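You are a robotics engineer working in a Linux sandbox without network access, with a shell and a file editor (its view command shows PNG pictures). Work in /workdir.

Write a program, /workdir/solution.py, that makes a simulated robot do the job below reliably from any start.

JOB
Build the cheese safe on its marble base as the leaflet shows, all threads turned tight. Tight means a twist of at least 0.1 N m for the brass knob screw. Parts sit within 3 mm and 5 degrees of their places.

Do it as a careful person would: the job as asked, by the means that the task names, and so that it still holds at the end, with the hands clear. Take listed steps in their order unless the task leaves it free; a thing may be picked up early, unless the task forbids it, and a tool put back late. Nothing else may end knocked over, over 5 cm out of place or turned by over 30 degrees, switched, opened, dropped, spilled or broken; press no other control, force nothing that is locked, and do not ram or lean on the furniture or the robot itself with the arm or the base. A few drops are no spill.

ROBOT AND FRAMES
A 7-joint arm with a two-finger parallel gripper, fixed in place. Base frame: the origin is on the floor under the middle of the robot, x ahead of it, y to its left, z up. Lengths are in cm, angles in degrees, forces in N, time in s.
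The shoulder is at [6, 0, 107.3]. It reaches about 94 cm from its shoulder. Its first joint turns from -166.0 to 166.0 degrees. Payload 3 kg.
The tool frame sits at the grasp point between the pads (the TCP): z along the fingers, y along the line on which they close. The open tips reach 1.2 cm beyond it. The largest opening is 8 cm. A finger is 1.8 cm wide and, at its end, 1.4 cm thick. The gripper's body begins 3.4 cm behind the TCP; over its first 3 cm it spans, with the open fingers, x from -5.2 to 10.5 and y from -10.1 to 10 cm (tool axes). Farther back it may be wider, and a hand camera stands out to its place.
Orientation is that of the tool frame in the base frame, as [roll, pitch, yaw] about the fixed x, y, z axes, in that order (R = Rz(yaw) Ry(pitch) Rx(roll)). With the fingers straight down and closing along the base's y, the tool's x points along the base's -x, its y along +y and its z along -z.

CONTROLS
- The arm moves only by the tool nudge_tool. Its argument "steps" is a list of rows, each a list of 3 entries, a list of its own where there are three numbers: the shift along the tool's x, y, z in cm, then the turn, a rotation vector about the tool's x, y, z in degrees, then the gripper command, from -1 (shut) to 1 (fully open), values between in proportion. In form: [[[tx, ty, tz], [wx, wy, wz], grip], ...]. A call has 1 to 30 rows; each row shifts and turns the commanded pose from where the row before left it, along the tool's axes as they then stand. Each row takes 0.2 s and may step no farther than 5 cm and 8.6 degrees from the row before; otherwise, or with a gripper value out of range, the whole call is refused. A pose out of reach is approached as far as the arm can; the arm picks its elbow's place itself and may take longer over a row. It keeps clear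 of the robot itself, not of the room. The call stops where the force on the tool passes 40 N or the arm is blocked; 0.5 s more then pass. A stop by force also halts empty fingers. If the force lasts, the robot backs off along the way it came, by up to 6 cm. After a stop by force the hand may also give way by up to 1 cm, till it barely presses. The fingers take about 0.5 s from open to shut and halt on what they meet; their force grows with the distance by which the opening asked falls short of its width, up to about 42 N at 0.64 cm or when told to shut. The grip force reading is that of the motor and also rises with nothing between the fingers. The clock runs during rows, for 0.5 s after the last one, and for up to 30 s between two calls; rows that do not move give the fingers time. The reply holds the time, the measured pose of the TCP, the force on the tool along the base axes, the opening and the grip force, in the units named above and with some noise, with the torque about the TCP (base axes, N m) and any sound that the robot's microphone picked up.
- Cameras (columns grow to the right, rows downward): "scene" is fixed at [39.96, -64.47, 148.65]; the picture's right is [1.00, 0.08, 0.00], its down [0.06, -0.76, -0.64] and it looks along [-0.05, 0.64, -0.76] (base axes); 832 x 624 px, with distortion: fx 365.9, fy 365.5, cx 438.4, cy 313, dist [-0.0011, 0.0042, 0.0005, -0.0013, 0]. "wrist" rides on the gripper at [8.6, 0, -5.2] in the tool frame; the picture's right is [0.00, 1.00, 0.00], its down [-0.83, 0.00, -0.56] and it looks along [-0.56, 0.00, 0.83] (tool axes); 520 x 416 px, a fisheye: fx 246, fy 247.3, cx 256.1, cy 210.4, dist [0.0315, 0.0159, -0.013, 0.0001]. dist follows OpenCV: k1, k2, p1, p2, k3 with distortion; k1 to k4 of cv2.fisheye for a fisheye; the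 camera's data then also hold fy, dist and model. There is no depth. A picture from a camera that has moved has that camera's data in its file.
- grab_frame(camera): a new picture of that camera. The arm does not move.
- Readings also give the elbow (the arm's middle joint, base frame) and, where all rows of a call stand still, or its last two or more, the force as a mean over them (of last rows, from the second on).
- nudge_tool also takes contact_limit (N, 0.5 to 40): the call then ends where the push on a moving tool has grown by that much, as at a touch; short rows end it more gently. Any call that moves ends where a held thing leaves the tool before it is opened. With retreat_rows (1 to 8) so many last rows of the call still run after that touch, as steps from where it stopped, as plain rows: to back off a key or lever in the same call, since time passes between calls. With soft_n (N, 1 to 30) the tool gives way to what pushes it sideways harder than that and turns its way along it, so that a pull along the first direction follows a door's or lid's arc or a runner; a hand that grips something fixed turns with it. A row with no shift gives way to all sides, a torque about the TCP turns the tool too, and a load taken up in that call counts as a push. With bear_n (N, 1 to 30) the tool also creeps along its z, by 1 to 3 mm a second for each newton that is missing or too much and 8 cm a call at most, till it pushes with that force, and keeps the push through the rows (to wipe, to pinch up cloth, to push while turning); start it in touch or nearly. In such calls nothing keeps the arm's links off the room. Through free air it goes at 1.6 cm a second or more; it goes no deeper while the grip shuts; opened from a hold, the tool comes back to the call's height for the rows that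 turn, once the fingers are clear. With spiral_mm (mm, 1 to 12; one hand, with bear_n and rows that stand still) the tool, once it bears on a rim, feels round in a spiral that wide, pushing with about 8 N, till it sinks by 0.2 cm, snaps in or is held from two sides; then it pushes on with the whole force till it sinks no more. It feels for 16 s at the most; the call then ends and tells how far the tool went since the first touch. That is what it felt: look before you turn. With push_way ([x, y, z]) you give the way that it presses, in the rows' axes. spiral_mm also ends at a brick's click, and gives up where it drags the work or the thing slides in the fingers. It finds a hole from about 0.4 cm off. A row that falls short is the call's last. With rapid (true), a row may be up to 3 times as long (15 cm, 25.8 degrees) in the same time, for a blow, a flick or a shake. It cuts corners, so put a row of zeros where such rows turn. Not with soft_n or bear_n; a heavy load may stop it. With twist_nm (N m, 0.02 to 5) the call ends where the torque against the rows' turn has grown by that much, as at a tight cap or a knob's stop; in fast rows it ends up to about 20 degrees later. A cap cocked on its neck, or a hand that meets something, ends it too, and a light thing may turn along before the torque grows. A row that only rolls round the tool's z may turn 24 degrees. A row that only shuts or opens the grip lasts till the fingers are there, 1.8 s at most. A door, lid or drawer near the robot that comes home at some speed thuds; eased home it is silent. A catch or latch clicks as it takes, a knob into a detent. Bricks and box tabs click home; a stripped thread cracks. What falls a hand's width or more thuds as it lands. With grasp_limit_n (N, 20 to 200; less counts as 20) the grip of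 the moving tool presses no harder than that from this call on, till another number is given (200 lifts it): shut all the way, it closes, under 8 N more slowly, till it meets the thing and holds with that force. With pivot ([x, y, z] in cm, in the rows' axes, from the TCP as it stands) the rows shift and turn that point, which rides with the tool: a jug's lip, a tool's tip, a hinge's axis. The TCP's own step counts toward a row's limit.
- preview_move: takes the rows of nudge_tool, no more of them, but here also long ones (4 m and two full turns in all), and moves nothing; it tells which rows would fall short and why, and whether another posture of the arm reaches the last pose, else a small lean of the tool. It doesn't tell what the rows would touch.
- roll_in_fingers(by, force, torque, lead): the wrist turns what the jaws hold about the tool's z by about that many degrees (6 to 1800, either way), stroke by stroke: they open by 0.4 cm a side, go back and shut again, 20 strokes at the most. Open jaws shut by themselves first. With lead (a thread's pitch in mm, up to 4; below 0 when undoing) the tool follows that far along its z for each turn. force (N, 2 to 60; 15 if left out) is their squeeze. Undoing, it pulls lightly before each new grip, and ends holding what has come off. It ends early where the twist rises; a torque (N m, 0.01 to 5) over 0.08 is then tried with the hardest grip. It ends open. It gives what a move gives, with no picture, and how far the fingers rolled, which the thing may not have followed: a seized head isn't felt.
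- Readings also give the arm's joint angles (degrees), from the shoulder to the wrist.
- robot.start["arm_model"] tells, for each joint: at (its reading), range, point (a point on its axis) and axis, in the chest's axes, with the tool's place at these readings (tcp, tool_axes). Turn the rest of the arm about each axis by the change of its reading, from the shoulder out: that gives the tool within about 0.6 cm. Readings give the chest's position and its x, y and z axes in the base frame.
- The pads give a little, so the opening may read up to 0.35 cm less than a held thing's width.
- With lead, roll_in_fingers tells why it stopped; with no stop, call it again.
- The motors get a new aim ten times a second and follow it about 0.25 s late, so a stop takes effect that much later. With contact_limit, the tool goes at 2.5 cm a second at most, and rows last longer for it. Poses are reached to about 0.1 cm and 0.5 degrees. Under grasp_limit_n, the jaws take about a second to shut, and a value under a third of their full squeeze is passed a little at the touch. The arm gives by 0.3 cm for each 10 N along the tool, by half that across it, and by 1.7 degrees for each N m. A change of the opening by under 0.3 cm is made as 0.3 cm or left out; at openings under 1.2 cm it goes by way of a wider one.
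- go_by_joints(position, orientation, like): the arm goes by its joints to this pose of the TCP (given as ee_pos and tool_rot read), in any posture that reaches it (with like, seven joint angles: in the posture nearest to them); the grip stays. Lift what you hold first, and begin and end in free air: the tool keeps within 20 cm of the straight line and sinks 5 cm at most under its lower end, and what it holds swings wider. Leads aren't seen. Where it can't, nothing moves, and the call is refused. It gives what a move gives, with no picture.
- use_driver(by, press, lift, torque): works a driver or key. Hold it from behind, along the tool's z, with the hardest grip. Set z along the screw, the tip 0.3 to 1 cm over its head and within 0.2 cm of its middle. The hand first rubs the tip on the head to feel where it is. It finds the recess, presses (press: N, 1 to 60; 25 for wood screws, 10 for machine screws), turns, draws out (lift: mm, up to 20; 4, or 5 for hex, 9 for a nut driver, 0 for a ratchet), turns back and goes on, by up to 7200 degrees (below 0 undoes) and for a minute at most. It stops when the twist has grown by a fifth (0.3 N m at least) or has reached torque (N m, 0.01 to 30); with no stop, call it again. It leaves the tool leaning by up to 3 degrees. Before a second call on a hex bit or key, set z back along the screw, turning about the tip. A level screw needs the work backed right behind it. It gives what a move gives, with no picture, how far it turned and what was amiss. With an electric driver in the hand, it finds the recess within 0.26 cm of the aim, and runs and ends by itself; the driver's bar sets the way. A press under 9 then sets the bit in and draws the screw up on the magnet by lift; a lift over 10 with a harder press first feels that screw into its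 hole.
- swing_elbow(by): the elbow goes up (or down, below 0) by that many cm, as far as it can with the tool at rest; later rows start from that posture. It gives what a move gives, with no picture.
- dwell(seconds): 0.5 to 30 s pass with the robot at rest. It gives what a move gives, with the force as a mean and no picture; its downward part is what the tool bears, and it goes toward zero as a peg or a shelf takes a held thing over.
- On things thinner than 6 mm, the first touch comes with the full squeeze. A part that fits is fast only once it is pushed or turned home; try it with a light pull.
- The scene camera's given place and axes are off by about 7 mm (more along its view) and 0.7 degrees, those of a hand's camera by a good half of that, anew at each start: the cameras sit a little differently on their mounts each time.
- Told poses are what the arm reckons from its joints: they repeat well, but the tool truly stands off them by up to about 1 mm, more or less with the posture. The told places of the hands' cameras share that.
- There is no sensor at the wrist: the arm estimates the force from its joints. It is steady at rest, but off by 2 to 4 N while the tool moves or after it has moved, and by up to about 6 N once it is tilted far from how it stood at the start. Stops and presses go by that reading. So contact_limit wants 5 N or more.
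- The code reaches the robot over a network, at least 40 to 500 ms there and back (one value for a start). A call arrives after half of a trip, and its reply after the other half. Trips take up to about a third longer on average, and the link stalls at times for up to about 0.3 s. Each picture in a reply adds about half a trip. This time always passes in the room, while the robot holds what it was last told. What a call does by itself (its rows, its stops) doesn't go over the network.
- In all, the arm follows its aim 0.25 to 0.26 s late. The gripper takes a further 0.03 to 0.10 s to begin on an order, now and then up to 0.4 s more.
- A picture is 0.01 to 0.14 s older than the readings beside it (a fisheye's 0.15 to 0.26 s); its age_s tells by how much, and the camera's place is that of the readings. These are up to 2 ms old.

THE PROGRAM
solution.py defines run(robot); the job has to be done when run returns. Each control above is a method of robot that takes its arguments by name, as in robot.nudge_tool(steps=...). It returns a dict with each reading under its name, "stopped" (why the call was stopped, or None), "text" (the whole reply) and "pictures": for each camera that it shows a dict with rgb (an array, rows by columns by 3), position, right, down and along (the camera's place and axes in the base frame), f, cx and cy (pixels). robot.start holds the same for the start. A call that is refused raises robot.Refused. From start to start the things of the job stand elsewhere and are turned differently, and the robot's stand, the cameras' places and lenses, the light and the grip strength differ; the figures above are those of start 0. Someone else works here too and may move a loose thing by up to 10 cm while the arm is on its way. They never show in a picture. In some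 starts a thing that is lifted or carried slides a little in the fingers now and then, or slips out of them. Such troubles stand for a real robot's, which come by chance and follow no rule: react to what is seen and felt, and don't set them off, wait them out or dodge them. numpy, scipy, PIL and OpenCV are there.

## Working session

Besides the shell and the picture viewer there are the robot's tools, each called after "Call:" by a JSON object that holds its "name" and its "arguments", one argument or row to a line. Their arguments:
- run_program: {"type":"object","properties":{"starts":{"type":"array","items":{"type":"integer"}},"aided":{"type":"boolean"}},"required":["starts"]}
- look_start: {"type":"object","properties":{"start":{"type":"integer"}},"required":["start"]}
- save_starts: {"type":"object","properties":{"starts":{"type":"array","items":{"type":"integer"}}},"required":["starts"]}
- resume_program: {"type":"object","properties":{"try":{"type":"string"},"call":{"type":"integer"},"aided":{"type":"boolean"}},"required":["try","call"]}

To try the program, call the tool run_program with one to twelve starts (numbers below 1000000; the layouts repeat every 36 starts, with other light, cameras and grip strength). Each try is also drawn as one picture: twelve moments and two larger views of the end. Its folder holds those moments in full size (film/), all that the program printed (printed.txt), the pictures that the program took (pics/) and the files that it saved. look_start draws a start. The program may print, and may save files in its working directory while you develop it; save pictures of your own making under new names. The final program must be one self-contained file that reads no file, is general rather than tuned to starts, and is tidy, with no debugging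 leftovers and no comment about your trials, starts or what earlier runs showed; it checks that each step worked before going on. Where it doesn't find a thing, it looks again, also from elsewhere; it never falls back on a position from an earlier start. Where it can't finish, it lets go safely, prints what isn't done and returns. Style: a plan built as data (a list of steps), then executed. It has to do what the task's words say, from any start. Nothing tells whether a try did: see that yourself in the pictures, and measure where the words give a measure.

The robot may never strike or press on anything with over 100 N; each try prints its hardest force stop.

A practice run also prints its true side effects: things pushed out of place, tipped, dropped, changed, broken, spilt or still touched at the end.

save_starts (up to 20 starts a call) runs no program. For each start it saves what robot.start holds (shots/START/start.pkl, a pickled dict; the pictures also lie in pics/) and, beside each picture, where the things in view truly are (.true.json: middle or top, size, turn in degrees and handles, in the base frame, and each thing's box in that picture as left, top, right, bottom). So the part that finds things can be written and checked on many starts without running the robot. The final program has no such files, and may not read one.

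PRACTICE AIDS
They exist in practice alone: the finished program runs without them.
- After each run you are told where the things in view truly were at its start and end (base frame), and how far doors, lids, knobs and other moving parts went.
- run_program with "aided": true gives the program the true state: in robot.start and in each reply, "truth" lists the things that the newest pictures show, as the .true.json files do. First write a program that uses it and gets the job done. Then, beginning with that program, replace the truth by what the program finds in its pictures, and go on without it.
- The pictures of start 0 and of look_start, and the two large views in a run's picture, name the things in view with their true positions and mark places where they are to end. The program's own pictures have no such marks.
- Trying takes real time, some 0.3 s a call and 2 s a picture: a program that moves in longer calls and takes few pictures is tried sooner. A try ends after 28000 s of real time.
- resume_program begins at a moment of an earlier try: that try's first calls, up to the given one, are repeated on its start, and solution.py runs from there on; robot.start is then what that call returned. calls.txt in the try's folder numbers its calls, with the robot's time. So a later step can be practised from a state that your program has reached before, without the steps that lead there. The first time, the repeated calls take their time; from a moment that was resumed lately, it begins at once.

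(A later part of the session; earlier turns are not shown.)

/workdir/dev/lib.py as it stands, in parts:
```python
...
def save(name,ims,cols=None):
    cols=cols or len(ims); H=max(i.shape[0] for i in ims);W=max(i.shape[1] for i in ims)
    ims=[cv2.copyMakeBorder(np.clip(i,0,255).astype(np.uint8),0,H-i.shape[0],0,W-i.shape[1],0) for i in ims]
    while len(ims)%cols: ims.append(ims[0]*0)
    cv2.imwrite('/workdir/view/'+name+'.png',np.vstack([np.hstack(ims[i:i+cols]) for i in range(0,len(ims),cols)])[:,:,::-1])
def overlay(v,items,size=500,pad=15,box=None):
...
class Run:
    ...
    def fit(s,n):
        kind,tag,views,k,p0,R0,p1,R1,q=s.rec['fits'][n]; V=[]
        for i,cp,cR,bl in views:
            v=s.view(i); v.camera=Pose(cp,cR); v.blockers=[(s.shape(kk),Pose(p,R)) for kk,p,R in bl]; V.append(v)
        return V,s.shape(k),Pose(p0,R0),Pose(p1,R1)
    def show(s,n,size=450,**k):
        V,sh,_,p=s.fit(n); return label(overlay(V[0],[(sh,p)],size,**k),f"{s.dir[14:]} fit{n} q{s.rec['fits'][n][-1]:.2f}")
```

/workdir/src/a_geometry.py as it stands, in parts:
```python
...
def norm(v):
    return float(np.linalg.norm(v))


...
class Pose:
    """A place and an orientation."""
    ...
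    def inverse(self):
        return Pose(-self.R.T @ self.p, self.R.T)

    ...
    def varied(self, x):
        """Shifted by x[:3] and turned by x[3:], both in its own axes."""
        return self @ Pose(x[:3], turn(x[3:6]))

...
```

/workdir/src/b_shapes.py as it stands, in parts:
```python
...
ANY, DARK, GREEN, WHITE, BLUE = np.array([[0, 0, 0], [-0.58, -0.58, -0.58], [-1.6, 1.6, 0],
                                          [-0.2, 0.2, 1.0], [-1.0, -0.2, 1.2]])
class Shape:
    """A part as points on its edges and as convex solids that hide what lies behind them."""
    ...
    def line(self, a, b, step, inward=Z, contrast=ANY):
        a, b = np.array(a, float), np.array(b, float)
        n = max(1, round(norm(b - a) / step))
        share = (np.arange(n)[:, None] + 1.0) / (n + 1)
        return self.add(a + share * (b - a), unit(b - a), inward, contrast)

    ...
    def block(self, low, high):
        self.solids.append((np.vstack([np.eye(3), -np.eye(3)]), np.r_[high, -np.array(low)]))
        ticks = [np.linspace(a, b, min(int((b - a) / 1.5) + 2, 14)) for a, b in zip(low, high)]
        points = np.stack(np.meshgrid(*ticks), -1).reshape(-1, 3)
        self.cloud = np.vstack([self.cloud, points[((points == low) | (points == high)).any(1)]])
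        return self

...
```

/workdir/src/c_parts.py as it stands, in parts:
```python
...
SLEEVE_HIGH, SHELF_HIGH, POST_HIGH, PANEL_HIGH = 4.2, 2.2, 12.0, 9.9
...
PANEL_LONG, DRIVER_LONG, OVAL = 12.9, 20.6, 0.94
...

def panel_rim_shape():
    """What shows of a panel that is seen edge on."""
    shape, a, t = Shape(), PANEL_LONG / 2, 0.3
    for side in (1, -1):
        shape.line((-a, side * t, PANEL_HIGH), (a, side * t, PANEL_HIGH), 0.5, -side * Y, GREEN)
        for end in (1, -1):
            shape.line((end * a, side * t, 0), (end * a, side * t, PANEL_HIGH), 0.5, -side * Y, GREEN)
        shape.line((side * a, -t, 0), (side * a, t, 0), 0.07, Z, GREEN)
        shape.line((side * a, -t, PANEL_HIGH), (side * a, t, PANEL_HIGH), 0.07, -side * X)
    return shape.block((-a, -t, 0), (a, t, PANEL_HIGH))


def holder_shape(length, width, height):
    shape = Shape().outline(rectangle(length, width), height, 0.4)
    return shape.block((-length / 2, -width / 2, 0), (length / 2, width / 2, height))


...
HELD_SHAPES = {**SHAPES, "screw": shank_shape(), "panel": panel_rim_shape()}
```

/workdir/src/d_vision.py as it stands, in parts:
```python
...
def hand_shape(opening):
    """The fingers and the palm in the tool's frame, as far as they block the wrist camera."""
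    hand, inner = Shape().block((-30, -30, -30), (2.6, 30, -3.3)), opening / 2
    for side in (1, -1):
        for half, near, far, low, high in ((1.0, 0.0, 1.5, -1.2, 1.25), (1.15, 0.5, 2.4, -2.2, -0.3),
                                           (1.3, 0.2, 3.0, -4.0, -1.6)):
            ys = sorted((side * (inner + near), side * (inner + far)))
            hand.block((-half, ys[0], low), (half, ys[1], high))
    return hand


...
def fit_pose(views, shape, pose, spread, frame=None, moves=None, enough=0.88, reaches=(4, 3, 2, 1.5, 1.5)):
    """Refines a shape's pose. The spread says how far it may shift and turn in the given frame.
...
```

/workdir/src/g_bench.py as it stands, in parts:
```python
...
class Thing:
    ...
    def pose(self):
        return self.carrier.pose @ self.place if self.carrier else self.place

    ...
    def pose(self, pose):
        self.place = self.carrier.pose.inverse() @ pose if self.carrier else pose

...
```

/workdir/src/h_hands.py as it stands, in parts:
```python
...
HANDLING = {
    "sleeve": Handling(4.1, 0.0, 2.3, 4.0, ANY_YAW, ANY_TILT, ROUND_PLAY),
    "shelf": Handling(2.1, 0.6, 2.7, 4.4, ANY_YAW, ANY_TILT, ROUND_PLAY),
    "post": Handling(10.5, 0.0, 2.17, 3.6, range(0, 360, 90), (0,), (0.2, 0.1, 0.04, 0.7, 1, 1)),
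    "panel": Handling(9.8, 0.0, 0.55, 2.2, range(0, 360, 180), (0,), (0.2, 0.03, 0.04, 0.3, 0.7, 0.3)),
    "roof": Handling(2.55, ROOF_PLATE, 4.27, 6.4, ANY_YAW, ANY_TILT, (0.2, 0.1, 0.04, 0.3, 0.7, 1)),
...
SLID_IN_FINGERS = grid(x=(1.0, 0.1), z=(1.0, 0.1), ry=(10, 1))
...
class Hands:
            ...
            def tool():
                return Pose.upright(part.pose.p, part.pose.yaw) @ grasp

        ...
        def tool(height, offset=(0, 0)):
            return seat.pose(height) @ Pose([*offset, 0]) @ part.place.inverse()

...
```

```bash
cd /workdir; cat src/i_job.py; cat dev/dbg.py dev/build.py dev/sum.py dev/lib.py
```

```text
# --------------------------------------------------------------------------------------- job

KNOB_TOP = KNOB_SEAT + KNOB_HIGH
POST_TOP = SOCKET_FLOOR + POST_HIGH
# For the parts that go over the rod: the heights of the foot at the end and where it is let go.
ON_ROD = {"sleeve": (SLAB, 9.4), "shelf": (SLAB + SLEEVE_HIGH, 11.4),
          "roof": (ROOF_SEAT, ROOF_SEAT), "knob": (KNOB_SEAT, KNOB_SEAT)}
TWIST = 0.35            # N m, for the knob screw


class Job:
    """The steps of the job. Each raises Trouble if it did not work, and can then be run again."""

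    def __init__(self, robot):
        self.robot, self.arm = robot, Arm(robot)
        self.bench = Bench(self.arm)
        self.hands = Hands(self.bench)
        self.base = self.views = None

    def find_base(self):
        bench = self.bench
        self.views = bench.survey()
        bench.things, bench.table_z = [], table_height_of(self.views)
        bench.table_tint = table_tint_of(self.views, bench.table_z)
        chart = bench.chart(self.views)
        bench.table_top = chart.table_top()
        if not bench.discover("base", chart, rough=True):
            raise Trouble("the base was not found")
        self.base = bench.one("base")
        if not bench.calibrate():
            raise Trouble("the base could not be measured")

    def find_parts(self):
        bench = self.bench
        chart = bench.chart(self.views or bench.survey(turned=-8))
        self.views = None
        missing = [kind for kind in LOOKS if not bench.all(kind) and not bench.discover(kind, chart)]
        if set(missing) - {"leaflet"}:
            raise Trouble("not found: " + ", ".join(missing))

    def slide_on(self, kind):
        height, release = ON_ROD[kind]
        self.hands.transfer(self.bench.one(kind), [Seat(self.base, Pose.upright(height * Z, yaw), ROD_TOP, release)
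                                                   for yaw in range(0, 360, 90 if kind == "roof" else 30)])

    def bring_base_near(self):
        """Draws the base nearer if the hand could not get over its far side."""
        over = [Pose(self.base.pose(SOCKET * toward(yaw) + (POST_TOP + PANEL_HIGH + 0.5) * Z), DOWN)
                for yaw in range(0, 360, 90)]
        lack = 0.4 - min(spare_reach(tool) for tool in over)
        if lack > 0:
            grasps = [Pose((ROD_TOP - 1.6) * Z, pointing(yaw, tilt)) for yaw in ANY_YAW for tilt in (0, 15, 30)]
            self.hands.draw_near(self.base, grasps, 1.3, lack + 0.8, 14)

    def next_of(self, kind):
        """Of the parts of a kind that are not in the safe, one that is astray, or else the nearest."""
        return min((part for part in self.bench.all(kind) if part.carrier is not self.base),
                   key=lambda part: (isinstance(part.carrier, Thing), norm(part.pose.p - SHOULDER)))

    def views_round(self, thing):
        self.arm.grip(OPEN)
        return [self.hands.see(thing, lambda: Pose(thing.pose.p, pointing(azimuth(thing.pose.p) + yaw)))
                for yaw in (-35, 55, 145)]

    def read_grooves(self):
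        """Finds which way each post's grooves face."""
        bench, stand = self.bench, self.bench.one("stand")
        views = self.views_round(stand)
        for post in bench.load(stand):
            fits = [bench.fit(post, views, (0.15, 0.15, 0.03, 0.5, 0.5, 2), post.pose @ Pose.upright((0, 0, 0), yaw))
                    for yaw in range(0, 360, 90)]
            post.pose = max(fits, key=lambda fit: fit.quality).pose

    def set_post(self, corner):
        x, y = corner
        place = Pose.upright((x, y, SOCKET_FLOOR), heading((-x, -y)) - 45)
        self.hands.transfer(self.next_of("post"), [Seat(self.base, place, SLAB, SOCKET_FLOOR)])

    def measure_posts(self):
        views = self.views_round(self.base)
        for post in self.bench.all("post"):
            post.pose = self.bench.fit(post, views, (0.02, 0.02, 0.02, 0.5, 0.5, 1)).pose

    def bring_rack_near(self):
        """Draws the rack nearer by its nearest panel if the hand could not get at the farthest."""
        rack, rule = self.bench.one("rack"), HANDLING["panel"]
        lack = 0.4 - min(spare_reach(Pose(panel.pose(rule.height * Z), DOWN)) for panel in self.bench.load(rack))
        if lack > 0:
            grasps = [self.next_of("panel").place @ Pose(rule.height * Z, pointing(yaw)) for yaw in rule.yaws]
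            self.hands.draw_near(rack, grasps, rule.width, lack + 0.8, 4.5)

    def set_panel(self, side):
        tops = [min((post.place(POST_HIGH * Z) for post in self.bench.all("post")),
                    key=lambda top: norm(top[:2] - CORNERS[corner % 4])) for corner in (side, side + 1)]
        middle, along = (tops[0] + tops[1]) / 2, heading(tops[1] - tops[0])
        panel = self.next_of("panel")
        self.hands.transfer(panel, [Seat(self.base, Pose.upright((*middle[:2], SLAB), along + yaw), POST_TOP, 3.65)
                                    for yaw in (0, 180)])
        top = self.hands.touch(panel.pose(PANEL_HIGH * Z), self.arm.aim.R)
        dbg("panel top", top - SLAB - PANEL_HIGH)

    def set_screw(self):
        self.hands.transfer(self.bench.one("screw"), [Seat(self.base, Pose.upright(15.7 * Z, yaw), KNOB_TOP, 16.1)
                                                      for yaw in range(0, 360, 30)])

    def run_screw_in(self):
        """Turns the screw down with the fingers."""
        arm, base = self.arm, self.base

        def tool():
            return Pose(base.pose((KNOB_TOP + 1.75) * Z), pointing(azimuth(base.pose.p) + 45))

        self.hands.see(base, tool)
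        arm.grip(2.2)
        arm.creep(tool().raised(3))
        self.bench.confirm(base, arm.picture(), 0.15)
        arm.move(tool().raised(3))
        arm.creep(tool())
        for _ in range(3):
            arm.note(self.robot.roll_in_fingers(by=720, force=15, torque=0.06, lead=0.8))
            if arm.stopped:
                break
        arm.grip(2.2)
        arm.creep(arm.aim.raised(4))
        top = self.hands.touch(base.pose((KNOB_TOP + 0.4) * Z), tool().R)
        dbg("screw top", top - KNOB_TOP)

    def take_driver(self):
        arm, bench, hands, driver = self.arm, self.bench, self.hands, self.bench.one("driver")
        if driver.lost:
            hands.retrieve(driver)
        arm.grip(OPEN)
        views = []
        for yaw in (0, 90):
            R = min((pointing(driver.pose.yaw + yaw + flip) for flip in (0, 180)),
                    key=lambda R: abs(wrist_roll(Pose(driver.pose.p, R)) - 45))
            views.append(hands.see(driver, lambda: Pose(driver.pose.p - 2 * toward(hand_yaw(R)), R)))
        driver.pose = bench.fit(driver, views, (0.1, 0.1, 0.05, 0.7, 0.7, 0), frame=driver.pose.raised(3)).pose
        hands.pick(driver, [Seat(driver.carrier, driver.place, BLOCK_HIGH, 0.5)])

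    def tighten(self):
        arm, bench, hands, base, driver = self.arm, self.bench, self.hands, self.base, self.bench.one("driver")
        if hands.held is not driver:
            self.take_driver()

        def tool(offset=(0, 0)):
            R = pointing(azimuth(base.pose.p) + 45)
            return Pose(base.pose((*offset, KNOB_TOP + 1.0)) - R @ driver.place.p, R)

        hands.see(base, tool)
        for offset in OFFSETS[:6]:
            arm.creep(tool())
            view = arm.picture()
            hands.measure_hold(driver, view)
            bench.confirm(base, view, 0.15)
            arm.move(tool(offset))
            reply = self.robot.use_driver(by=720, press=10, lift=4, torque=TWIST)
            arm.note(reply)
            depth = hands.foot_height(driver) - KNOB_TOP
            dbg("driven", reply.get("turned"), arm.stopped, depth)
            arm.move(arm.aim.raised(1.5))
            if "twist" in (reply["stopped"] or "") and depth < 0.15:
                return
        raise Trouble("the screw did not come tight")

    def return_driver(self):
        block = self.bench.one("block")
        self.hands.transfer(self.bench.one("driver"), [Seat(block, Pose.upright((0, 3, 0.5), yaw), BLOCK_HIGH, 0.5)
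                                                       for yaw in (0, 180)])
        self.bench.rise()


PLAN = ([("find the base", Job.find_base), ("find the parts", Job.find_parts),
         ("slide the sleeve over the rod", Job.slide_on, "sleeve"),
         ("slide the shelf over the rod", Job.slide_on, "shelf"),
         ("bring the base within reach", Job.bring_base_near),
         ("see how the posts are turned", Job.read_grooves)]
        + [(f"set post {i + 1}", Job.set_post, corner) for i, corner in enumerate(CORNERS)]
        + [("measure the posts", Job.measure_posts), ("bring the panels within reach", Job.bring_rack_near)]
        + [(f"slide in panel {side + 1}", Job.set_panel, side) for side in range(4)]
        + [("put on the roof", Job.slide_on, "roof"), ("put on the knob", Job.slide_on, "knob"),
           ("set the screw into the knob", Job.set_screw), ("run the screw in", Job.run_screw_in),
           ("tighten the screw", Job.tighten), ("put the screwdriver back", Job.return_driver)])


def run(robot):
    job = Job(robot)
    for index, (name, step, *arguments) in enumerate(PLAN):
        dbg_step(job, name)
        for attempt in range(3):
            try:
                if attempt:
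                    job.hands.recover()
                step(job, *arguments)
                break
            except (Trouble, robot.Refused) as trouble:
                print(f"{name}: {trouble}")
                dbg("TROUBLE", name, trouble)
        else:
            return
    print("The cheese safe is built.")


import pickle, time, atexit
np.set_printoptions(suppress=True, precision=2, linewidth=200)
_SKIP=('clock','ee_pos','tool_rot','wrist_force','torque','width','grasp_force','joint angles','elbow','chest position','chest axes','mean force','stopped')
_LOG=open('trace.txt','w'); _REC=dict(views=[],fits=[],steps=[],shapes={}); _N=[0]
_NAMES={'marble base':'base','beech spacer sleeve':'sleeve','round cheese shelf':'shelf','grooved post':'post','gauze panel':'panel','green safe roof':'roof','white china knob':'knob','brass knob screw':'screw','post holder':'stand','panel holder':'rack','screwdriver holder':'block','cross screwdriver':'driver'}
def dbg(*a): print(*[round(float(x),2) if isinstance(x,(float,np.floating)) else tuple(round(float(y),2) for y in x) if isinstance(x,tuple) else x for x in a],file=_LOG,flush=True)
def dbg_reply(o):
    dbg('  .',_N[0],o['clock'],o['ee_pos'],o['tool_rot'],o.get('mean force',o['wrist_force']),o['width'],(o['stopped'] or '')[:90],*[l[:200] for l in o['text'].split('\n') if l.split(':')[0] not in _SKIP and not l.startswith(('joints allow','stopped in row','truth'))])
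def dbg_fit(thing,views,shape,pose,fit,tag=''):
    dbg('   fit',len(_REC['fits']),tag,thing.kind,[v.index for v in views],'q%.2f'%fit.quality,'n%d'%fit.count,np.r_[fit.pose.p-pose.p,turn_of(fit.pose.R@pose.R.T)],'|',fit.pose.p,fit.pose.yaw,_truth(thing.kind,fit.pose,views[-1]))
    _REC['fits'].append((thing.kind,tag,[(v.index,v.camera.p,v.camera.R,[(_key(s),p.p,p.R) for s,p in v.blockers]) for v in views],_key(shape),pose.p,pose.R,fit.pose.p,fit.pose.R,fit.quality))
def _key(s):
    k=hash((s.rows.round(2).tobytes(),len(s.solids),len(s.walls))); _REC['shapes'].setdefault(k,(s.rows.astype(np.float32),s.walls,s.solids)); return k
def _truth(kind,pose,v):
    T=[t for t in v.truth if _NAMES.get(t['name'])==kind]
    if not T: return ''
    mid=pose([0,0,SHAPES[kind].cloud[:,2].max()/2]); t=min(T,key=lambda t:norm(t['centre']-mid))
    return f"T {mid-t['centre']} {wrap(pose.yaw-t['yaw']):.0f} tilt {t['tilt']}"
def dbg_step(job,name):
    dbg('STEP',name,'call',_N[0],'cpu %.0f'%time.process_time()); b=job.bench; P=lambda p:None if p is None else (p.p,p.R)
    _REC['steps'].append(dict(name=name,call=_N[0],mount=P(job.arm.mount),told=P(job.arm.told_mount),opening=job.arm.opening,table=(b.table_z,b.table_tint,b.table_top),
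        things=[(t.kind,P(t.place),-1 if t.carrier is job.arm else b.things.index(t.carrier) if t.carrier else None) for t in b.things]))
_picture=Arm.picture
def _pic(self):
    v=_picture(self); v.index=len(_REC['views']); v.truth=_LAST[0].get('truth',[])
    _REC['views'].append(dict(call=_N[0],tool=(v.tool.p,v.tool.R),width=self.width,f=v.focal,c=v.centre,dist=v.distortion,truth=v.truth)); dbg('   view',v.index,'call',_N[0]); return v
Arm.picture=_pic; _LAST=[None]
class _Robot:
    def __init__(s,r): s._r=r; s.start=r.start; s.Refused=r.Refused
    def __getattr__(s,n):
        def call(**k):
            _N[0]+=1; _LAST[0]=getattr(s._r,n)(**k); return _LAST[0]
        return call
_run=run
RESUME=None
def run(robot):
    robot=_Robot(robot)
    try:
        if RESUME:
            folder,name=RESUME; st=[s for s in pickle.load(open(f'/workdir/runs/{folder}/rec.pkl','rb'))['steps'] if s['name']==name][-1] if isinstance(folder,str) else folder
            _N[0]=st['call']; robot.start=dict(robot.start); robot.start['pictures']=robot.grab_frame(camera='wrist')['pictures']
            init=Job.__init__
            def restore(job,r):
                init(job,r); b=job.bench; job.arm.mount=Pose(*st['mount']); job.arm.told_mount=Pose(*st['told']); job.arm.opening=st['opening']; b.table_z,b.table_tint,b.table_top=st['table']
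                b.things=[Thing(k,Pose(*p)) for k,p,_ in st['things']]
                for t,(_,_,c) in zip(b.things,st['things']): t.carrier=None if c is None else job.arm if c<0 else b.things[c]
                job.base=b.one('base'); job.views=None; job.arm.picture()
            Job.__init__=restore; del PLAN[:[p[0] for p in PLAN].index(name)]
        _run(robot)
    finally:
        dbg('END cpu %.0f'%time.process_time()); pickle.dump(_REC,open('rec.pkl','wb'))
"""build.py [final] | [resume RUN 'step name'] | [tail files]"""
import glob,sys,re,pickle
s=''.join(open(f).read() for f in sorted(glob.glob('/workdir/src/*.py')))
a=sys.argv[1:]
if a[:1]==['final']:
    s=''.join(l for l in s.splitlines(True) if not re.match(r'\s*dbg\w*\(',l))
else:
    s+=open('/workdir/dev/dbg.py').read()
    if a[:1]==['resume']:
        import numpy as np
        folder=glob.glob(f'/workdir/runs/{a[1]}*')[0]; st=[x for x in pickle.load(open(folder+'/rec.pkl','rb'))['steps'] if x['name'].startswith(a[2])][-1]
        s+=f"\nRESUME=(pickle.loads({pickle.dumps(st)!r}),{st['name']!r})\n"; print('resume',folder.split('workdir/')[1],'call',st['call']); a=a[3:]
    for f in a: s+=open(f).read()
open('/workdir/solution.py','w').write(s); compile(s,'solution.py','exec')
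"""sum.py RUN [-v]: anomalies in the traces of a run"""
import glob,sys,re
for d in sorted(glob.glob(f'/workdir/runs/{sys.argv[1]}*')):
    out=[]; step=''; low={}; stuck={}
    for l in open(d+'/trace.txt'):
        l=re.sub(' +',' ',l.strip()); w=l.split(' ')
        if w[0]=='STEP': step=' '.join(w[1:-4]); call=w[-3]
        elif w[0]=='fit':
            m=re.search(r'fit (\d+) (\w+ )?(\w+) \[.*?\] q([\d.]+) n(\d+) \[(.*?)\]',l); q=float(m[4]); x=[float(a) for a in m[6].split()]
            if not step.startswith(('find','see how')) and (q<.55 or max(map(abs,x[:3]))>.3 or max(map(abs,x[3:]))>1.5): out.append(f'[{step}] fit{m[1]} {m[2] or ""}{m[3]} q{q} n{m[5]} {x} '+(l[l.index(" T "):] if " T " in l else ''))
        elif w[0]=='stuck': stuck[step]=stuck.get(step,0)+1
        elif w[0]=='grasp':
            e=[float(a) for a in re.findall(r'[-\d.]+',l[l.index('('):])]
            if min(e)<.2 or float(w[5])>15: out.append(l)
        elif w[0]=='down':
            if abs(float(w[-1]))>.2: out.append(f'[{step}] '+l)
        elif w[0]=='.':
            m=re.search(r'\] [\d.]+ (\S.*)',l)
            if m and 'changed by as much' not in m[1] and not re.match('fingers rolled|the twist',m[1]) and '[' not in m[1][:3]: out.append(f'[{step}] call {w[1]}: {m[1][:170]}')
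        elif w[0] in('view','width','calibration','END') or (w[0]=='find' and w[1]!='again' and step.startswith('find')): pass
        elif l.startswith('panel top') and abs(float(w[2]))<.15 or l.startswith('screw top') and abs(float(w[2])-.42)<.1: pass
        else: out.append(f'[{step}] '+l[:170])
    print('==',d.split('/')[-1],'last:',step,call,'stuck',stuck)
    n=40 if '-v' in sys.argv else 8
    for o in (out if len(out)<=n else out[:n//2]+['...']+out[-n//2:]): print('   ',o)
import glob,pickle,sys
dbg=dbg_fit=dbg_reply=dbg_step=lambda *a:None
for _f in sorted(glob.glob('/workdir/src/*.py')): exec(compile(open(_f).read(),_f,'exec'))
def tool_of(o): return Pose(o['ee_pos'],Rotation.from_euler('xyz',o['tool_rot'],degrees=True).as_matrix())
def save(name,ims,cols=None):
    cols=cols or len(ims); H=max(i.shape[0] for i in ims);W=max(i.shape[1] for i in ims)
    ims=[cv2.copyMakeBorder(np.clip(i,0,255).astype(np.uint8),0,H-i.shape[0],0,W-i.shape[1],0) for i in ims]
    while len(ims)%cols: ims.append(ims[0]*0)
    cv2.imwrite('/workdir/view/'+name+'.png',np.vstack([np.hstack(ims[i:i+cols]) for i in range(0,len(ims),cols)])[:,:,::-1])
def overlay(v,items,size=500,pad=15,box=None):
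    S=[v.sight(s,p) for s,p in items]; uv=np.vstack([s[1] for s in S]+[np.zeros((0,2))])
    if box is None:
        if len(uv)==0: box=(0,0,520)
        else:
            lo,hi=uv.min(0)-pad,uv.max(0)+pad; w=(hi-lo).max(); c=(lo+hi)/2; box=(c[0]-w/2,c[1]-w/2,w)
    k=size/box[2]; M=np.array([[k,0,-box[0]*k],[0,k,-box[1]*k]])
    im=np.clip(cv2.warpAffine(v.image,M,(size,size),flags=cv2.INTER_CUBIC),0,255).astype(np.uint8).copy()
    for _,u,n,c in S:
        if len(u)==0: continue
        d,st=v.match(u,n,c,1.5)
        for p,dd,s in zip(u,d,st):
            q=(M@np.r_[p,1]*16).astype(int); cv2.circle(im,tuple(int(a) for a in q),22,(0,255,255) if abs(dd)<.8 and s>2.5 else (255,0,0),-1,cv2.LINE_AA,4)
    return im
def rect(v,pose,half,res,step=None):
    g=np.arange(-half,half+1e-9,res); P=pose(g[None,:,None]*X-g[:,None,None]*Y)
    im=np.clip(v.sample(v.project(P),v.image),0,255).astype(np.uint8).copy(); n=len(g)
    if step:
        for a in np.arange(-np.floor(half/step)*step,half,step):
            i=int(round((a+half)/res)); ov=im.copy(); cv2.line(ov,(i,0),(i,n),(255,0,0),1); cv2.line(ov,(0,i),(n,i),(255,0,0),1); w=.25 if abs(a)>1e-6 else .6; im=cv2.addWeighted(im,1-w,ov,w,0)
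    return im
np.set_printoptions(suppress=True,precision=3,linewidth=150)
def S(p,s=1,sy=None): return Pose(p,np.diag([s,s if sy is None else sy,1]))
def views_of(run):
    out=[]; p=pickle.load(open('/workdir/shots/0/start.pkl','rb'))['pictures']['wrist']
    for tag,im,tp,tR,w,mp,mR in pickle.load(open(glob.glob(f'/workdir/runs/{run}*/views.pkl')[0],'rb')):
        v=View(dict(p,rgb=im),Pose(tp,tR),w,Pose(mp,mR)); v.tag=tag; out.append(v)
    return out
def label(im,t):
    im=np.clip(im,0,255).astype(np.uint8).copy(); cv2.putText(im,str(t),(4,14),0,.5,(255,0,0),1,cv2.LINE_AA); return im
class Run:
    def __init__(s,name):
        s.dir=glob.glob(f'/workdir/runs/{name}')[0]; s.rec=pickle.load(open(s.dir+'/rec.pkl','rb')); s.pics=sorted(glob.glob(s.dir+'/pics/*_wrist.png'),key=lambda f:int(f.split('/')[-1].split('_')[0]))
    def shape(s,k):
        sh=Shape(); r,sh.walls,sh.solids=s.rec['shapes'][k]; sh.rows=r.astype(float); return sh
    def view(s,i,mount=None):
        m=s.rec['views'][i]; im=cv2.imread(s.pics[len(s.pics)-len(s.rec['views'])+i])[:,:,::-1]
        v=View(dict(rgb=im,f=m['f'][0],fy=m['f'][1],cx=m['c'][0],cy=m['c'][1],dist=m['dist'][::-1][1:]),Pose(*m['tool']),m['width'],mount or Pose(*s.rec['steps'][-1]['mount'])); v.truth=m['truth']; v.index=i; return v
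    def fit(s,n):
        kind,tag,views,k,p0,R0,p1,R1,q=s.rec['fits'][n]; V=[]
        for i,cp,cR,bl in views:
            v=s.view(i); v.camera=Pose(cp,cR); v.blockers=[(s.shape(kk),Pose(p,R)) for kk,p,R in bl]; V.append(v)
        return V,s.shape(k),Pose(p0,R0),Pose(p1,R1)
    def show(s,n,size=450,**k):
        V,sh,_,p=s.fit(n); return label(overlay(V[0],[(sh,p)],size,**k),f"{s.dir[14:]} fit{n} q{s.rec['fits'][n][-1]:.2f}")
```

```bash
cd /workdir; ls runs | tail -12; grep -n "held panel" runs/022_start3/trace.txt | cut -c1-200 | head -30; cat > /tmp/a.py <<'E'
exec(open('/workdir/dev/lib.py').read())
r=Run('022_start3')
idx=[i for i,f in enumerate(r.rec['fits']) if f[0]=='panel' and f[1]=='held']
print(idx)
ims=[]
for n in (idx[0],idx[2],idx[-8]):
    V,sh,p0,p1=r.fit(n); v=V[0]
    ims.append(cv2.resize(v.image[60:416,186:326],None,fx=3,fy=3,interpolation=cv2.INTER_CUBIC))
save('a',ims)
E
python3 /tmp/a.py
```

```text
020_start3
020_start4
020_start5
020_start6
020_start7
021_start1
022_start10
022_start11
022_start19
022_start29
022_start3
022_start7
349:   fit 92 held panel [68] q0.87 n86 [-0.08  0.01  0.   -0.08 -0.19 -0.01] | [60.08 37.14 77.55] 141.87 T [ 0.17 -0.06  0.  ] 180 tilt 0
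355:   fit 94 held panel [70] q0.86 n90 [ 0.07 -0.    0.   -0.05  0.1  -0.03] | [43.98 60.85 87.25] -139.37 T [0.17 0.07 0.  ] 180 tilt 0
387:   fit 99 held panel [74] q0.89 n90 [-0.07  0.02  0.    0.2  -0.07 -0.07] | [62.6  40.28 77.58] 142.15 T [ 0.21 -0.09  0.03] -180 tilt 0
394:   fit 101 held panel [76] q0.96 n90 [ 0.06  0.    0.   -0.15  0.07 -0.02] | [43.32 50.94 87.31] -49.14 T [ 0.01  0.06 -0.04] 180 tilt 0
427:   fit 106 held panel [80] q0.88 n90 [ 0.02  0.02  0.    0.07 -0.07 -0.12] | [64.99 43.45 77.57] 142.06 T [ 0.08 -0.04  0.02] -180 tilt 0
433:   fit 108 held panel [82] q1.00 n90 [-0.01  0.01  0.    0.04  0.32  0.01] | [52.99 50.23 87.29] -139.21 T [0.1  0.05 0.04] 180 tilt 0
465:   fit 113 held panel [86] q0.60 n90 [ 0.04  0.02  0.   -0.03  0.19  0.07] | [67.58 46.39 77.55] 141.83 T [ 0.26 -0.2  -0.  ] 180 tilt 0
471:   fit 115 held panel [88] q0.57 n90 [ 0.01  0.01  0.   -0.06  0.08 -0.1 ] | [53.8  60.04 87.32] 130.98 T [ 0.2  -0.26  0.07] 180 tilt 0
477:   fit 117 held panel [89] q0.51 n89 [-0.01 -0.01 -0.    0.09  0.08 -0.2 ] | [53.77 60.09 86.89] 131.17 T [ 0.36 -0.31 -0.06] -180 tilt 2
483:   fit 119 held panel [90] q0.61 n89 [ 0.   -0.   -0.    0.12  0.11 -0.11] | [53.79 60.1  86.93] 131.28 T [ 0.35 -0.31 -0.02] -180 tilt 2
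489:   fit 121 held panel [91] q0.52 n89 [ 0.02  0.   -0.    0.08  0.12 -0.03] | [53.76 60.04 86.99] 130.81 T [ 0.41 -0.36  0.04] -179 tilt 2
495:   fit 123 held panel [92] q0.56 n89 [ 0.01  0.   -0.    0.05  0.03  0.04] | [53.84 60.16 87.  ] 130.81 T [ 0.42 -0.35 -0.05] -179 tilt 2
501:   fit 125 held panel [93] q0.64 n89 [ 0.06 -0.   -0.    0.09  0.47 -0.02] | [53.78 60.1  86.99] 130.82 T [ 0.43 -0.49  0.04] -179 tilt 2
507:   fit 127 held panel [94] q0.61 n89 [-0.01  0.    0.    0.07 -0.09 -0.03] | [53.78 60.09 87.04] 130.86 T [ 0.46 -0.44 -0.01] -179 tilt 3
513:   fit 129 held panel [95] q0.65 n97 [ 0.06  0.   -0.    0.04  0.32 -0.04] | [53.78 60.09 87.01] 130.89 T [ 0.54 -0.52 -0.04] -179 tilt 3
519:   fit 131 held panel [96] q0.48 n90 [-0.05  0.    0.    0.   -0.31  0.05] | [53.88 60.2  86.99] 130.82 T [ 0.5  -0.41 -0.06] -179 tilt 3
525:   fit 133 held panel [97] q0.42 n99 [ 0.05 -0.    0.    0.01  0.12  0.02] | [53.82 60.25 87.02] 130.78 T [ 0.52 -0.44 -0.03] -179 tilt 3
531:   fit 135 held panel [98] q0.49 n90 [-0.05 -0.   -0.   -0.02  0.04  0.01] | [53.7  60.03 87.  ] 130.78 T [ 0.5  -0.46 -0.05] -179 tilt 3
537:   fit 137 held panel [99] q0.63 n98 [ 0.08  0.   -0.01 -0.02  0.06  0.01] | [53.81 60.14 86.96] 130.76 T [ 0.5  -0.45  0.01] -179 tilt 3
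543:   fit 139 held panel [100] q0.48 n96 [ 0.03 -0.   -0.01  0.02 -0.02 -0.07] | [53.64 60.   86.99] 130.85 T [ 0.53 -0.51 -0.06] -179 tilt 3
549:   fit 141 held panel [101] q0.42 n99 [-0.04  0.   -0.    0.03 -0.08  0.03] | [53.93 60.39 87.05] 130.79 T [ 0.52 -0.51 -0.  ] -179 tilt 3
555:   fit 143 held panel [102] q0.47 n99 [ 0.02 -0.   -0.    0.02 -0.06 -0.  ] | [53.59 60.38 86.97] 130.81 T [ 0.58 -0.53  0.02] -179 tilt 3
[92, 94, 99, 101, 106, 108, 113, 115, 117, 119, 121, 123, 125, 127, 129, 131, 133, 135, 137, 139, 141, 143]
```

View /workdir/view/a.png

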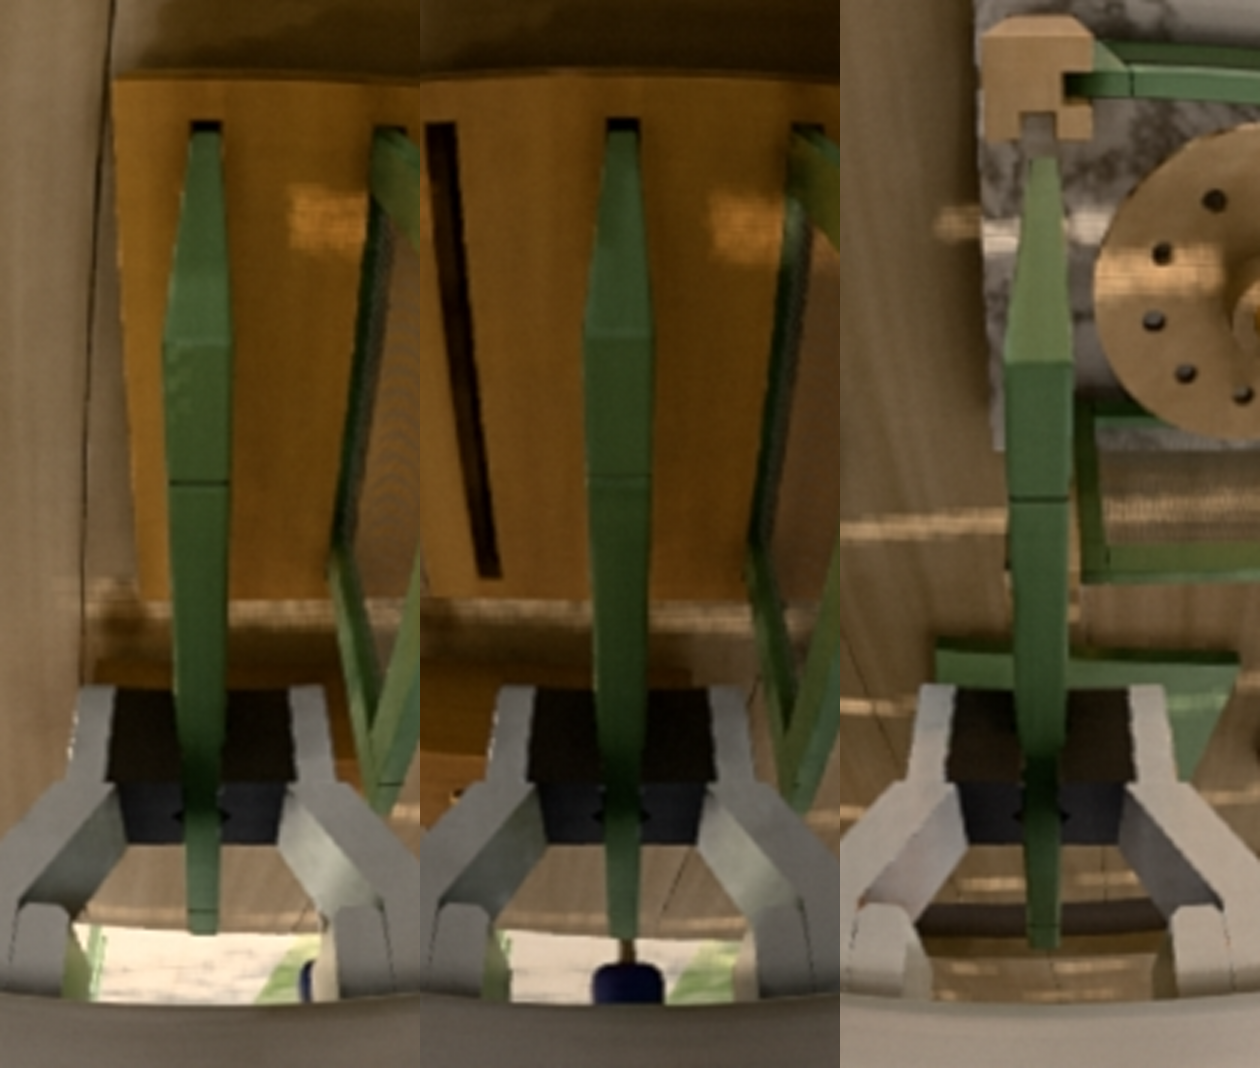

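```bash
cd /workdir; sed -i 's/(2.6, 30, -3.3))/(2.6, 30, -3.7))/' src/d_vision.py
cat > /tmp/a.py <<'E'
exec(open('/workdir/dev/lib.py').read())
rng=np.random.default_rng(1)
for name in ('022_start3','021_start1','022_start7'):
    r=Run(name)
    idx=[i for i,f in enumerate(r.rec['fits']) if f[0]=='panel' and f[1]=='held'][:12]
    for n in idx:
        V,sh,p0,p1=r.fit(n); v=V[0]; v.blockers=[]; sh=HELD_SHAPES['panel']
        t=min([t for t in v.truth if t['name']=='gauze panel'],key=lambda t:norm(t['centre']-p1([0,0,4.95])))
        out=[]
        for k in range(3):
            pinch=Pose(p1(9.7*Z),v.tool.R)
            d=np.array([rng.uniform(-.5,.5),0,rng.uniform(-.6,.3),0,rng.uniform(-4,4),0])*(k>0)
            s=pinch.varied(d)@pinch.inverse()@p1; pinch=Pose(s(9.7*Z),v.tool.R)
            f=fit_pose([v],sh,s,HANDLING['panel'].play,pinch,SLID_IN_FINGERS)
            e=v.tool.R.T@(f.pose([0,0,4.95])-t['centre'])
            out.append('q%.2f n%d x%.2f z%.2f l%.1f'%(f.quality,f.count,e[0],e[2],f.pose.lean))
        print(name,n,t['tilt'],' | '.join(out))
E
python3 /tmp/a.py
```

```text
022_start3 92 0 q0.90 n97 x-0.14 z0.03 l0.1 | q0.96 n89 x-0.06 z0.46 l2.1 | q0.94 n89 x-0.05 z0.46 l2.2
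022_start3 94 0 q0.90 n98 x-0.14 z0.01 l0.3 | q0.86 n97 x-0.31 z0.12 l0.6 | q0.96 n91 x-0.20 z0.42 l1.3
022_start3 99 0 q0.95 n99 x-0.19 z-0.01 l0.4 | q0.79 n85 x-0.18 z0.79 l2.9 | q0.90 n93 x-0.06 z0.32 l2.2
022_start3 101 0 q0.95 n99 x-0.04 z0.05 l0.3 | q0.95 n99 x-0.04 z0.05 l0.3 | q0.95 n99 x-0.05 z0.07 l0.3
022_start3 106 0 q0.94 n99 x-0.09 z-0.00 l0.1 | q0.90 n87 x-0.11 z0.65 l2.6 | q0.84 n91 x-0.05 z0.41 l2.2
022_start3 108 0 q1.00 n99 x-0.10 z-0.04 l0.3 | q0.99 n99 x-0.11 z-0.02 l0.3 | q0.98 n99 x-0.14 z0.01 l0.2
022_start3 113 0 q0.86 n99 x0.01 z0.02 l0.3 | q0.83 n89 x0.05 z0.56 l3.1 | q0.81 n91 x0.10 z0.41 l2.9
022_start3 115 0 q0.97 n99 x-0.11 z0.01 l0.3 | q0.96 n93 x-0.22 z0.40 l0.9 | q0.88 n97 x-0.12 z0.06 l0.4
022_start3 117 2 q0.88 n100 x-0.04 z0.16 l1.4 | q0.98 n99 x-0.02 z0.08 l1.5 | q0.98 n99 x-0.02 z0.08 l1.5
022_start3 119 2 q0.88 n100 x-0.13 z0.11 l1.9 | q0.97 n99 x-0.04 z0.06 l1.5 | q0.88 n93 x-0.21 z0.65 l0.6
022_start3 121 2 q0.95 n99 x-0.04 z0.04 l1.7 | q0.96 n99 x0.00 z-0.01 l1.6 | q0.95 n99 x0.03 z-0.04 l1.5
022_start3 123 2 q0.94 n99 x-0.01 z0.07 l1.9 | q0.95 n99 x-0.04 z0.10 l1.9 | q0.96 n99 x-0.04 z0.12 l1.9
021_start1 98 0 q0.93 n101 x-0.10 z0.03 l0.2 | q0.80 n90 x-0.08 z0.66 l2.5 | q0.97 n99 x-0.09 z-0.03 l0.3
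021_start1 100 0 q0.97 n101 x0.06 z-0.03 l0.1 | q0.90 n98 x0.05 z0.05 l0.3 | q0.90 n96 x0.04 z0.10 l0.4
021_start1 105 0 q0.97 n100 x-0.14 z-0.02 l0.4 | q0.88 n96 x-0.21 z0.04 l0.3 | q0.84 n91 x-0.04 z0.37 l2.3
021_start1 107 0 q0.87 n101 x-0.06 z-0.02 l1.3 | q0.85 n95 x-0.01 z0.39 l0.4 | q0.87 n101 x-0.05 z-0.02 l1.3
021_start1 112 0 q0.91 n98 x-0.21 z-0.03 l0.2 | q0.97 n98 x-0.12 z-0.11 l0.3 | q0.94 n98 x-0.11 z-0.12 l0.3
021_start1 114 0 q0.98 n98 x-0.05 z-0.05 l0.2 | q0.95 n98 x-0.00 z-0.06 l0.2 | q0.88 n98 x-0.05 z0.00 l0.3
021_start1 119 0 q0.90 n96 x-0.17 z-0.01 l0.2 | q0.89 n96 x-0.19 z0.01 l0.3 | q0.92 n97 x-0.16 z-0.02 l0.2
021_start1 121 0 q0.91 n98 x-0.01 z0.05 l0.1 | q0.91 n98 x-0.02 z0.08 l0.0 | q0.91 n98 x-0.00 z0.04 l0.1
022_start7 116 0 q0.98 n96 x-0.10 z-0.03 l0.4 | q0.79 n95 x-0.25 z0.14 l0.3 | q0.90 n96 x-0.15 z0.01 l0.3
022_start7 118 0 q0.90 n96 x-0.01 z-0.07 l0.3 | q0.84 n95 x-0.03 z0.01 l0.4 | q0.94 n95 x-0.05 z0.07 l0.5
022_start7 123 1 q0.86 n92 x-0.07 z0.02 l0.9 | q0.87 n92 x-0.09 z0.03 l1.0 | q0.94 n89 x-0.02 z0.48 l0.9
022_start7 125 1 q0.96 n92 x0.01 z0.08 l1.3 | q0.96 n92 x0.01 z0.07 l1.3 | q0.95 n92 x0.01 z0.07 l1.3
022_start7 130 0 q0.97 n95 x-0.11 z0.04 l0.6 | q0.91 n97 x-0.07 z0.01 l0.6 | q0.88 n95 x-0.17 z0.09 l0.5
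022_start7 132 1 q0.88 n96 x-0.12 z0.01 l0.5 | q0.81 n97 x-0.08 z-0.02 l0.3 | q0.88 n96 x-0.11 z0.01 l0.5
022_start7 137 0 q0.86 n98 x-0.06 z-0.01 l0.2 | q0.90 n92 x0.01 z0.24 l1.5 | q0.86 n96 x-0.06 z0.00 l0.2
022_start7 139 0 q0.90 n98 x0.01 z-0.05 l0.1 | q0.82 n96 x0.01 z0.05 l0.1 | q0.90 n98 x0.04 z-0.08 l0.3
```

```bash
cd /workdir; python3 - <<'E'
import re
s=open('src/c_parts.py').read()
old=s[s.index('def panel_rim_shape'):s.index('def holder_shape')]
new='''def panel_rim_shape():
    """What shows of a panel that is seen edge on."""
    shape, a, t = Shape(), PANEL_LONG / 2, 0.3
    for side in (1, -1):
        shape.line((-a, side * t, PANEL_HIGH), (a, side * t, PANEL_HIGH), 0.9, -side * Y, GREEN)
        for end in (1, -1):
            shape.line((end * a, side * t, 0), (end * a, side * t, PANEL_HIGH), 0.9, -side * Y, GREEN)
        shape.line((side * a, -0.2, 0), (side * a, 0.2, 0), 0.03, Z, GREEN)
        shape.line((side * a, -0.2, PANEL_HIGH), (side * a, 0.2, PANEL_HIGH), 0.03, -side * X)
    return shape.block((-a, -t, 0), (a, t, PANEL_HIGH))


'''
open('src/c_parts.py','w').write(s.replace(old,new))
E
sed -i 's/rng.uniform(-.6,.3)/rng.uniform(-.2,.5)/; s/rng.uniform(-4,4)/rng.uniform(-2,2)/' /tmp/a.py; python3 /tmp/a.py
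cat > /tmp/b.py <<'E'
exec(open('/workdir/dev/lib.py').read())
ims=[]
for name in ('021_start1',):
    r=Run(name)
    for kind in ('knob','screw'):
        idx=[i for i,f in enumerate(r.rec['fits']) if f[0]==kind]
        print(kind,[(i,r.rec['fits'][i][1]) for i in idx])
        for n in idx[-4:]:
            V,sh,p0,p1=r.fit(n); ims.append(r.show(n,380))
save('a',ims,4)
E
python3 /tmp/b.py
```

```text
022_start3 92 0 q0.96 n78 x-0.08 z-0.01 l0.4 | q0.97 n71 x-0.04 z0.44 l2.2 | q0.93 n71 x-0.08 z0.58 l2.4
022_start3 94 0 q0.97 n78 x-0.09 z-0.02 l0.5 | q0.97 n78 x-0.08 z-0.04 l0.6 | q0.92 n78 x-0.10 z-0.07 l0.9
022_start3 99 0 q1.00 n77 x-0.16 z-0.03 l0.4 | q0.79 n78 x0.07 z-0.19 l1.4 | q0.79 n78 x0.07 z-0.21 l1.4
022_start3 101 0 q0.97 n78 x-0.04 z0.05 l0.3 | q0.97 n78 x-0.04 z0.04 l0.3 | q0.97 n78 x-0.05 z0.06 l0.3
022_start3 106 0 q0.92 n78 x-0.08 z-0.00 l0.1 | q0.81 n77 x0.09 z-0.17 l1.3 | q0.82 n77 x-0.16 z-0.50 l6.1
022_start3 108 0 q1.00 n78 x-0.09 z-0.04 l0.3 | q1.00 n78 x-0.12 z-0.01 l0.3 | q0.97 n78 x-0.09 z-0.08 l0.6
022_start3 113 0 q0.87 n71 x0.07 z0.51 l3.1 | q0.85 n73 x0.09 z0.41 l2.9 | q0.87 n71 x0.07 z0.51 l3.1
022_start3 115 0 q0.97 n76 x-0.11 z-0.01 l0.3 | q0.97 n76 x-0.09 z-0.03 l0.3 | q0.97 n76 x-0.11 z-0.00 l0.3
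022_start3 117 2 q0.83 n78 x-0.04 z0.14 l1.4 | q1.00 n78 x-0.03 z0.10 l1.5 | q1.00 n78 x-0.02 z0.08 l1.5
022_start3 119 2 q0.96 n73 x-0.20 z0.62 l0.6 | q0.99 n78 x-0.04 z0.05 l1.5 | q0.99 n78 x-0.04 z0.06 l1.4
022_start3 121 2 q1.00 n78 x-0.02 z0.02 l1.6 | q1.00 n78 x-0.01 z0.01 l1.6 | q0.99 n78 x0.00 z-0.01 l1.6
022_start3 123 2 q1.00 n78 x-0.01 z0.07 l1.9 | q1.00 n78 x-0.02 z0.08 l1.9 | q1.00 n78 x-0.01 z0.06 l1.9
021_start1 98 0 q0.97 n78 x-0.08 z0.01 l0.1 | q0.95 n75 x0.02 z0.24 l1.9 | q0.95 n75 x-0.00 z0.28 l1.8
021_start1 100 0 q0.99 n78 x0.07 z-0.04 l0.2 | q0.90 n73 x-0.02 z0.38 l0.8 | q0.99 n78 x0.08 z-0.06 l0.2
021_start1 105 0 q0.97 n78 x-0.11 z-0.03 l0.3 | q1.00 n78 x-0.15 z-0.03 l0.4 | q1.00 n78 x-0.13 z-0.07 l0.4
021_start1 107 0 q0.90 n78 x0.07 z-0.01 l0.3 | q0.90 n78 x0.06 z0.01 l0.3 | q0.88 n76 x-0.01 z0.40 l0.4
021_start1 112 0 q1.00 n77 x-0.12 z-0.10 l0.3 | q1.00 n77 x-0.11 z-0.11 l0.3 | q1.00 n77 x-0.12 z-0.11 l0.3
021_start1 114 0 q0.99 n77 x-0.03 z-0.06 l0.3 | q0.95 n77 x0.00 z-0.06 l0.1 | q0.79 n77 x-0.02 z0.01 l0.2
021_start1 119 0 q0.82 n78 x-0.17 z-0.01 l0.2 | q0.82 n77 x-0.19 z0.02 l0.3 | q0.88 n75 x0.05 z0.25 l2.3
021_start1 121 0 q0.96 n78 x0.00 z0.04 l0.1 | q0.97 n78 x-0.01 z0.06 l0.1 | q0.96 n78 x0.00 z0.04 l0.1
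022_start7 116 0 q0.93 n75 x-0.07 z-0.05 l0.5 | q0.95 n75 x-0.07 z-0.04 l0.5 | q0.83 n71 x0.07 z0.52 l3.5
022_start7 118 0 q0.93 n75 x-0.01 z-0.07 l0.3 | q0.96 n74 x-0.05 z0.08 l0.6 | q0.95 n75 x-0.02 z-0.03 l0.3
022_start7 123 1 q0.80 n75 x-0.07 z0.02 l0.9 | q0.99 n72 x0.01 z0.37 l0.7 | q0.85 n74 x0.10 z-0.09 l0.1
022_start7 125 1 q0.97 n74 x0.01 z0.08 l1.3 | q0.97 n74 x0.01 z0.07 l1.3 | q0.81 n77 x0.13 z-0.46 l1.9
022_start7 130 0 q0.97 n76 x-0.10 z0.04 l0.6 | q0.79 n76 x0.06 z-0.07 l1.2 | q0.72 n75 x0.24 z0.10 l1.7
022_start7 132 1 q0.92 n76 x-0.12 z0.01 l0.5 | q0.93 n76 x-0.12 z0.01 l0.5 | q0.93 n76 x-0.11 z0.01 l0.5
022_start7 137 0 q0.95 n75 x-0.02 z0.37 l1.8 | q0.86 n77 x0.08 z-0.09 l0.9 | q0.93 n75 x-0.01 z0.35 l1.8
022_start7 139 0 q0.94 n77 x0.04 z-0.06 l0.3 | q0.93 n75 x-0.06 z0.33 l0.4 | q0.94 n77 x0.04 z-0.05 l0.3
knob [(20, ''), (21, ''), (22, ''), (131, ''), (132, ''), (133, 'held'), (135, 'held'), (137, '')]
screw [(140, 'held'), (142, 'held')]
```

View /workdir/view/a.png

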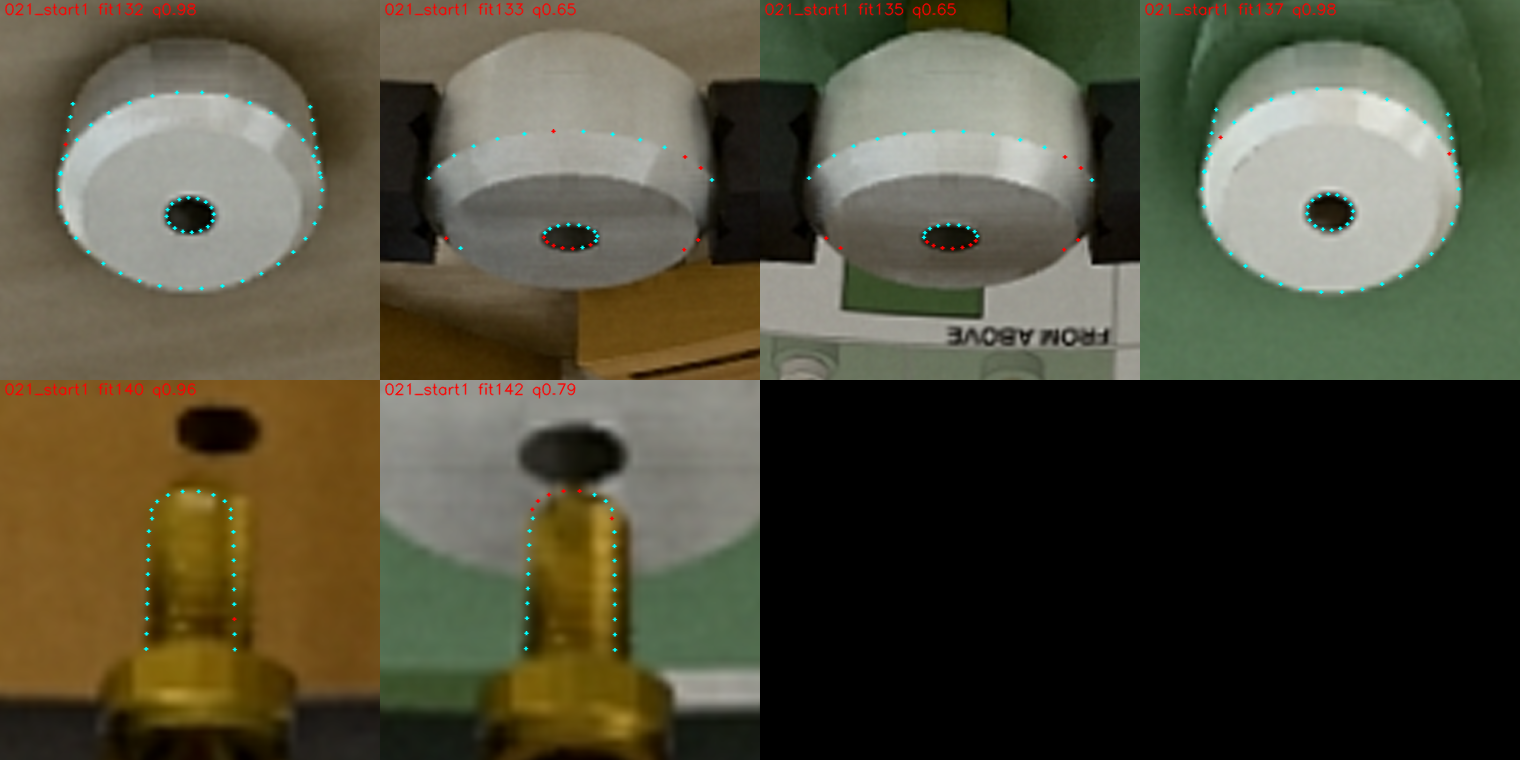

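```bash
cd /workdir; cat > /tmp/c.py <<'E'
exec(open('/workdir/dev/lib.py').read())
r=Run('022_start3'); ims=[]
for n in (113,119):
    V,sh,p0,p1=r.fit(n); v=V[0]; v.blockers=[]; sh=HELD_SHAPES['panel']
    pinch=Pose(p1(9.7*Z),v.tool.R)
    f=fit_pose([v],sh,p1,HANDLING['panel'].play,pinch,SLID_IN_FINGERS)
    ims.append(overlay(v,[(sh,f.pose)],900)[:,330:570])
    ims.append(overlay(v,[(sh,p1)],900)[:,330:570])
save('a',ims,4)
E
python3 /tmp/c.py
```

```text
(no output)
```

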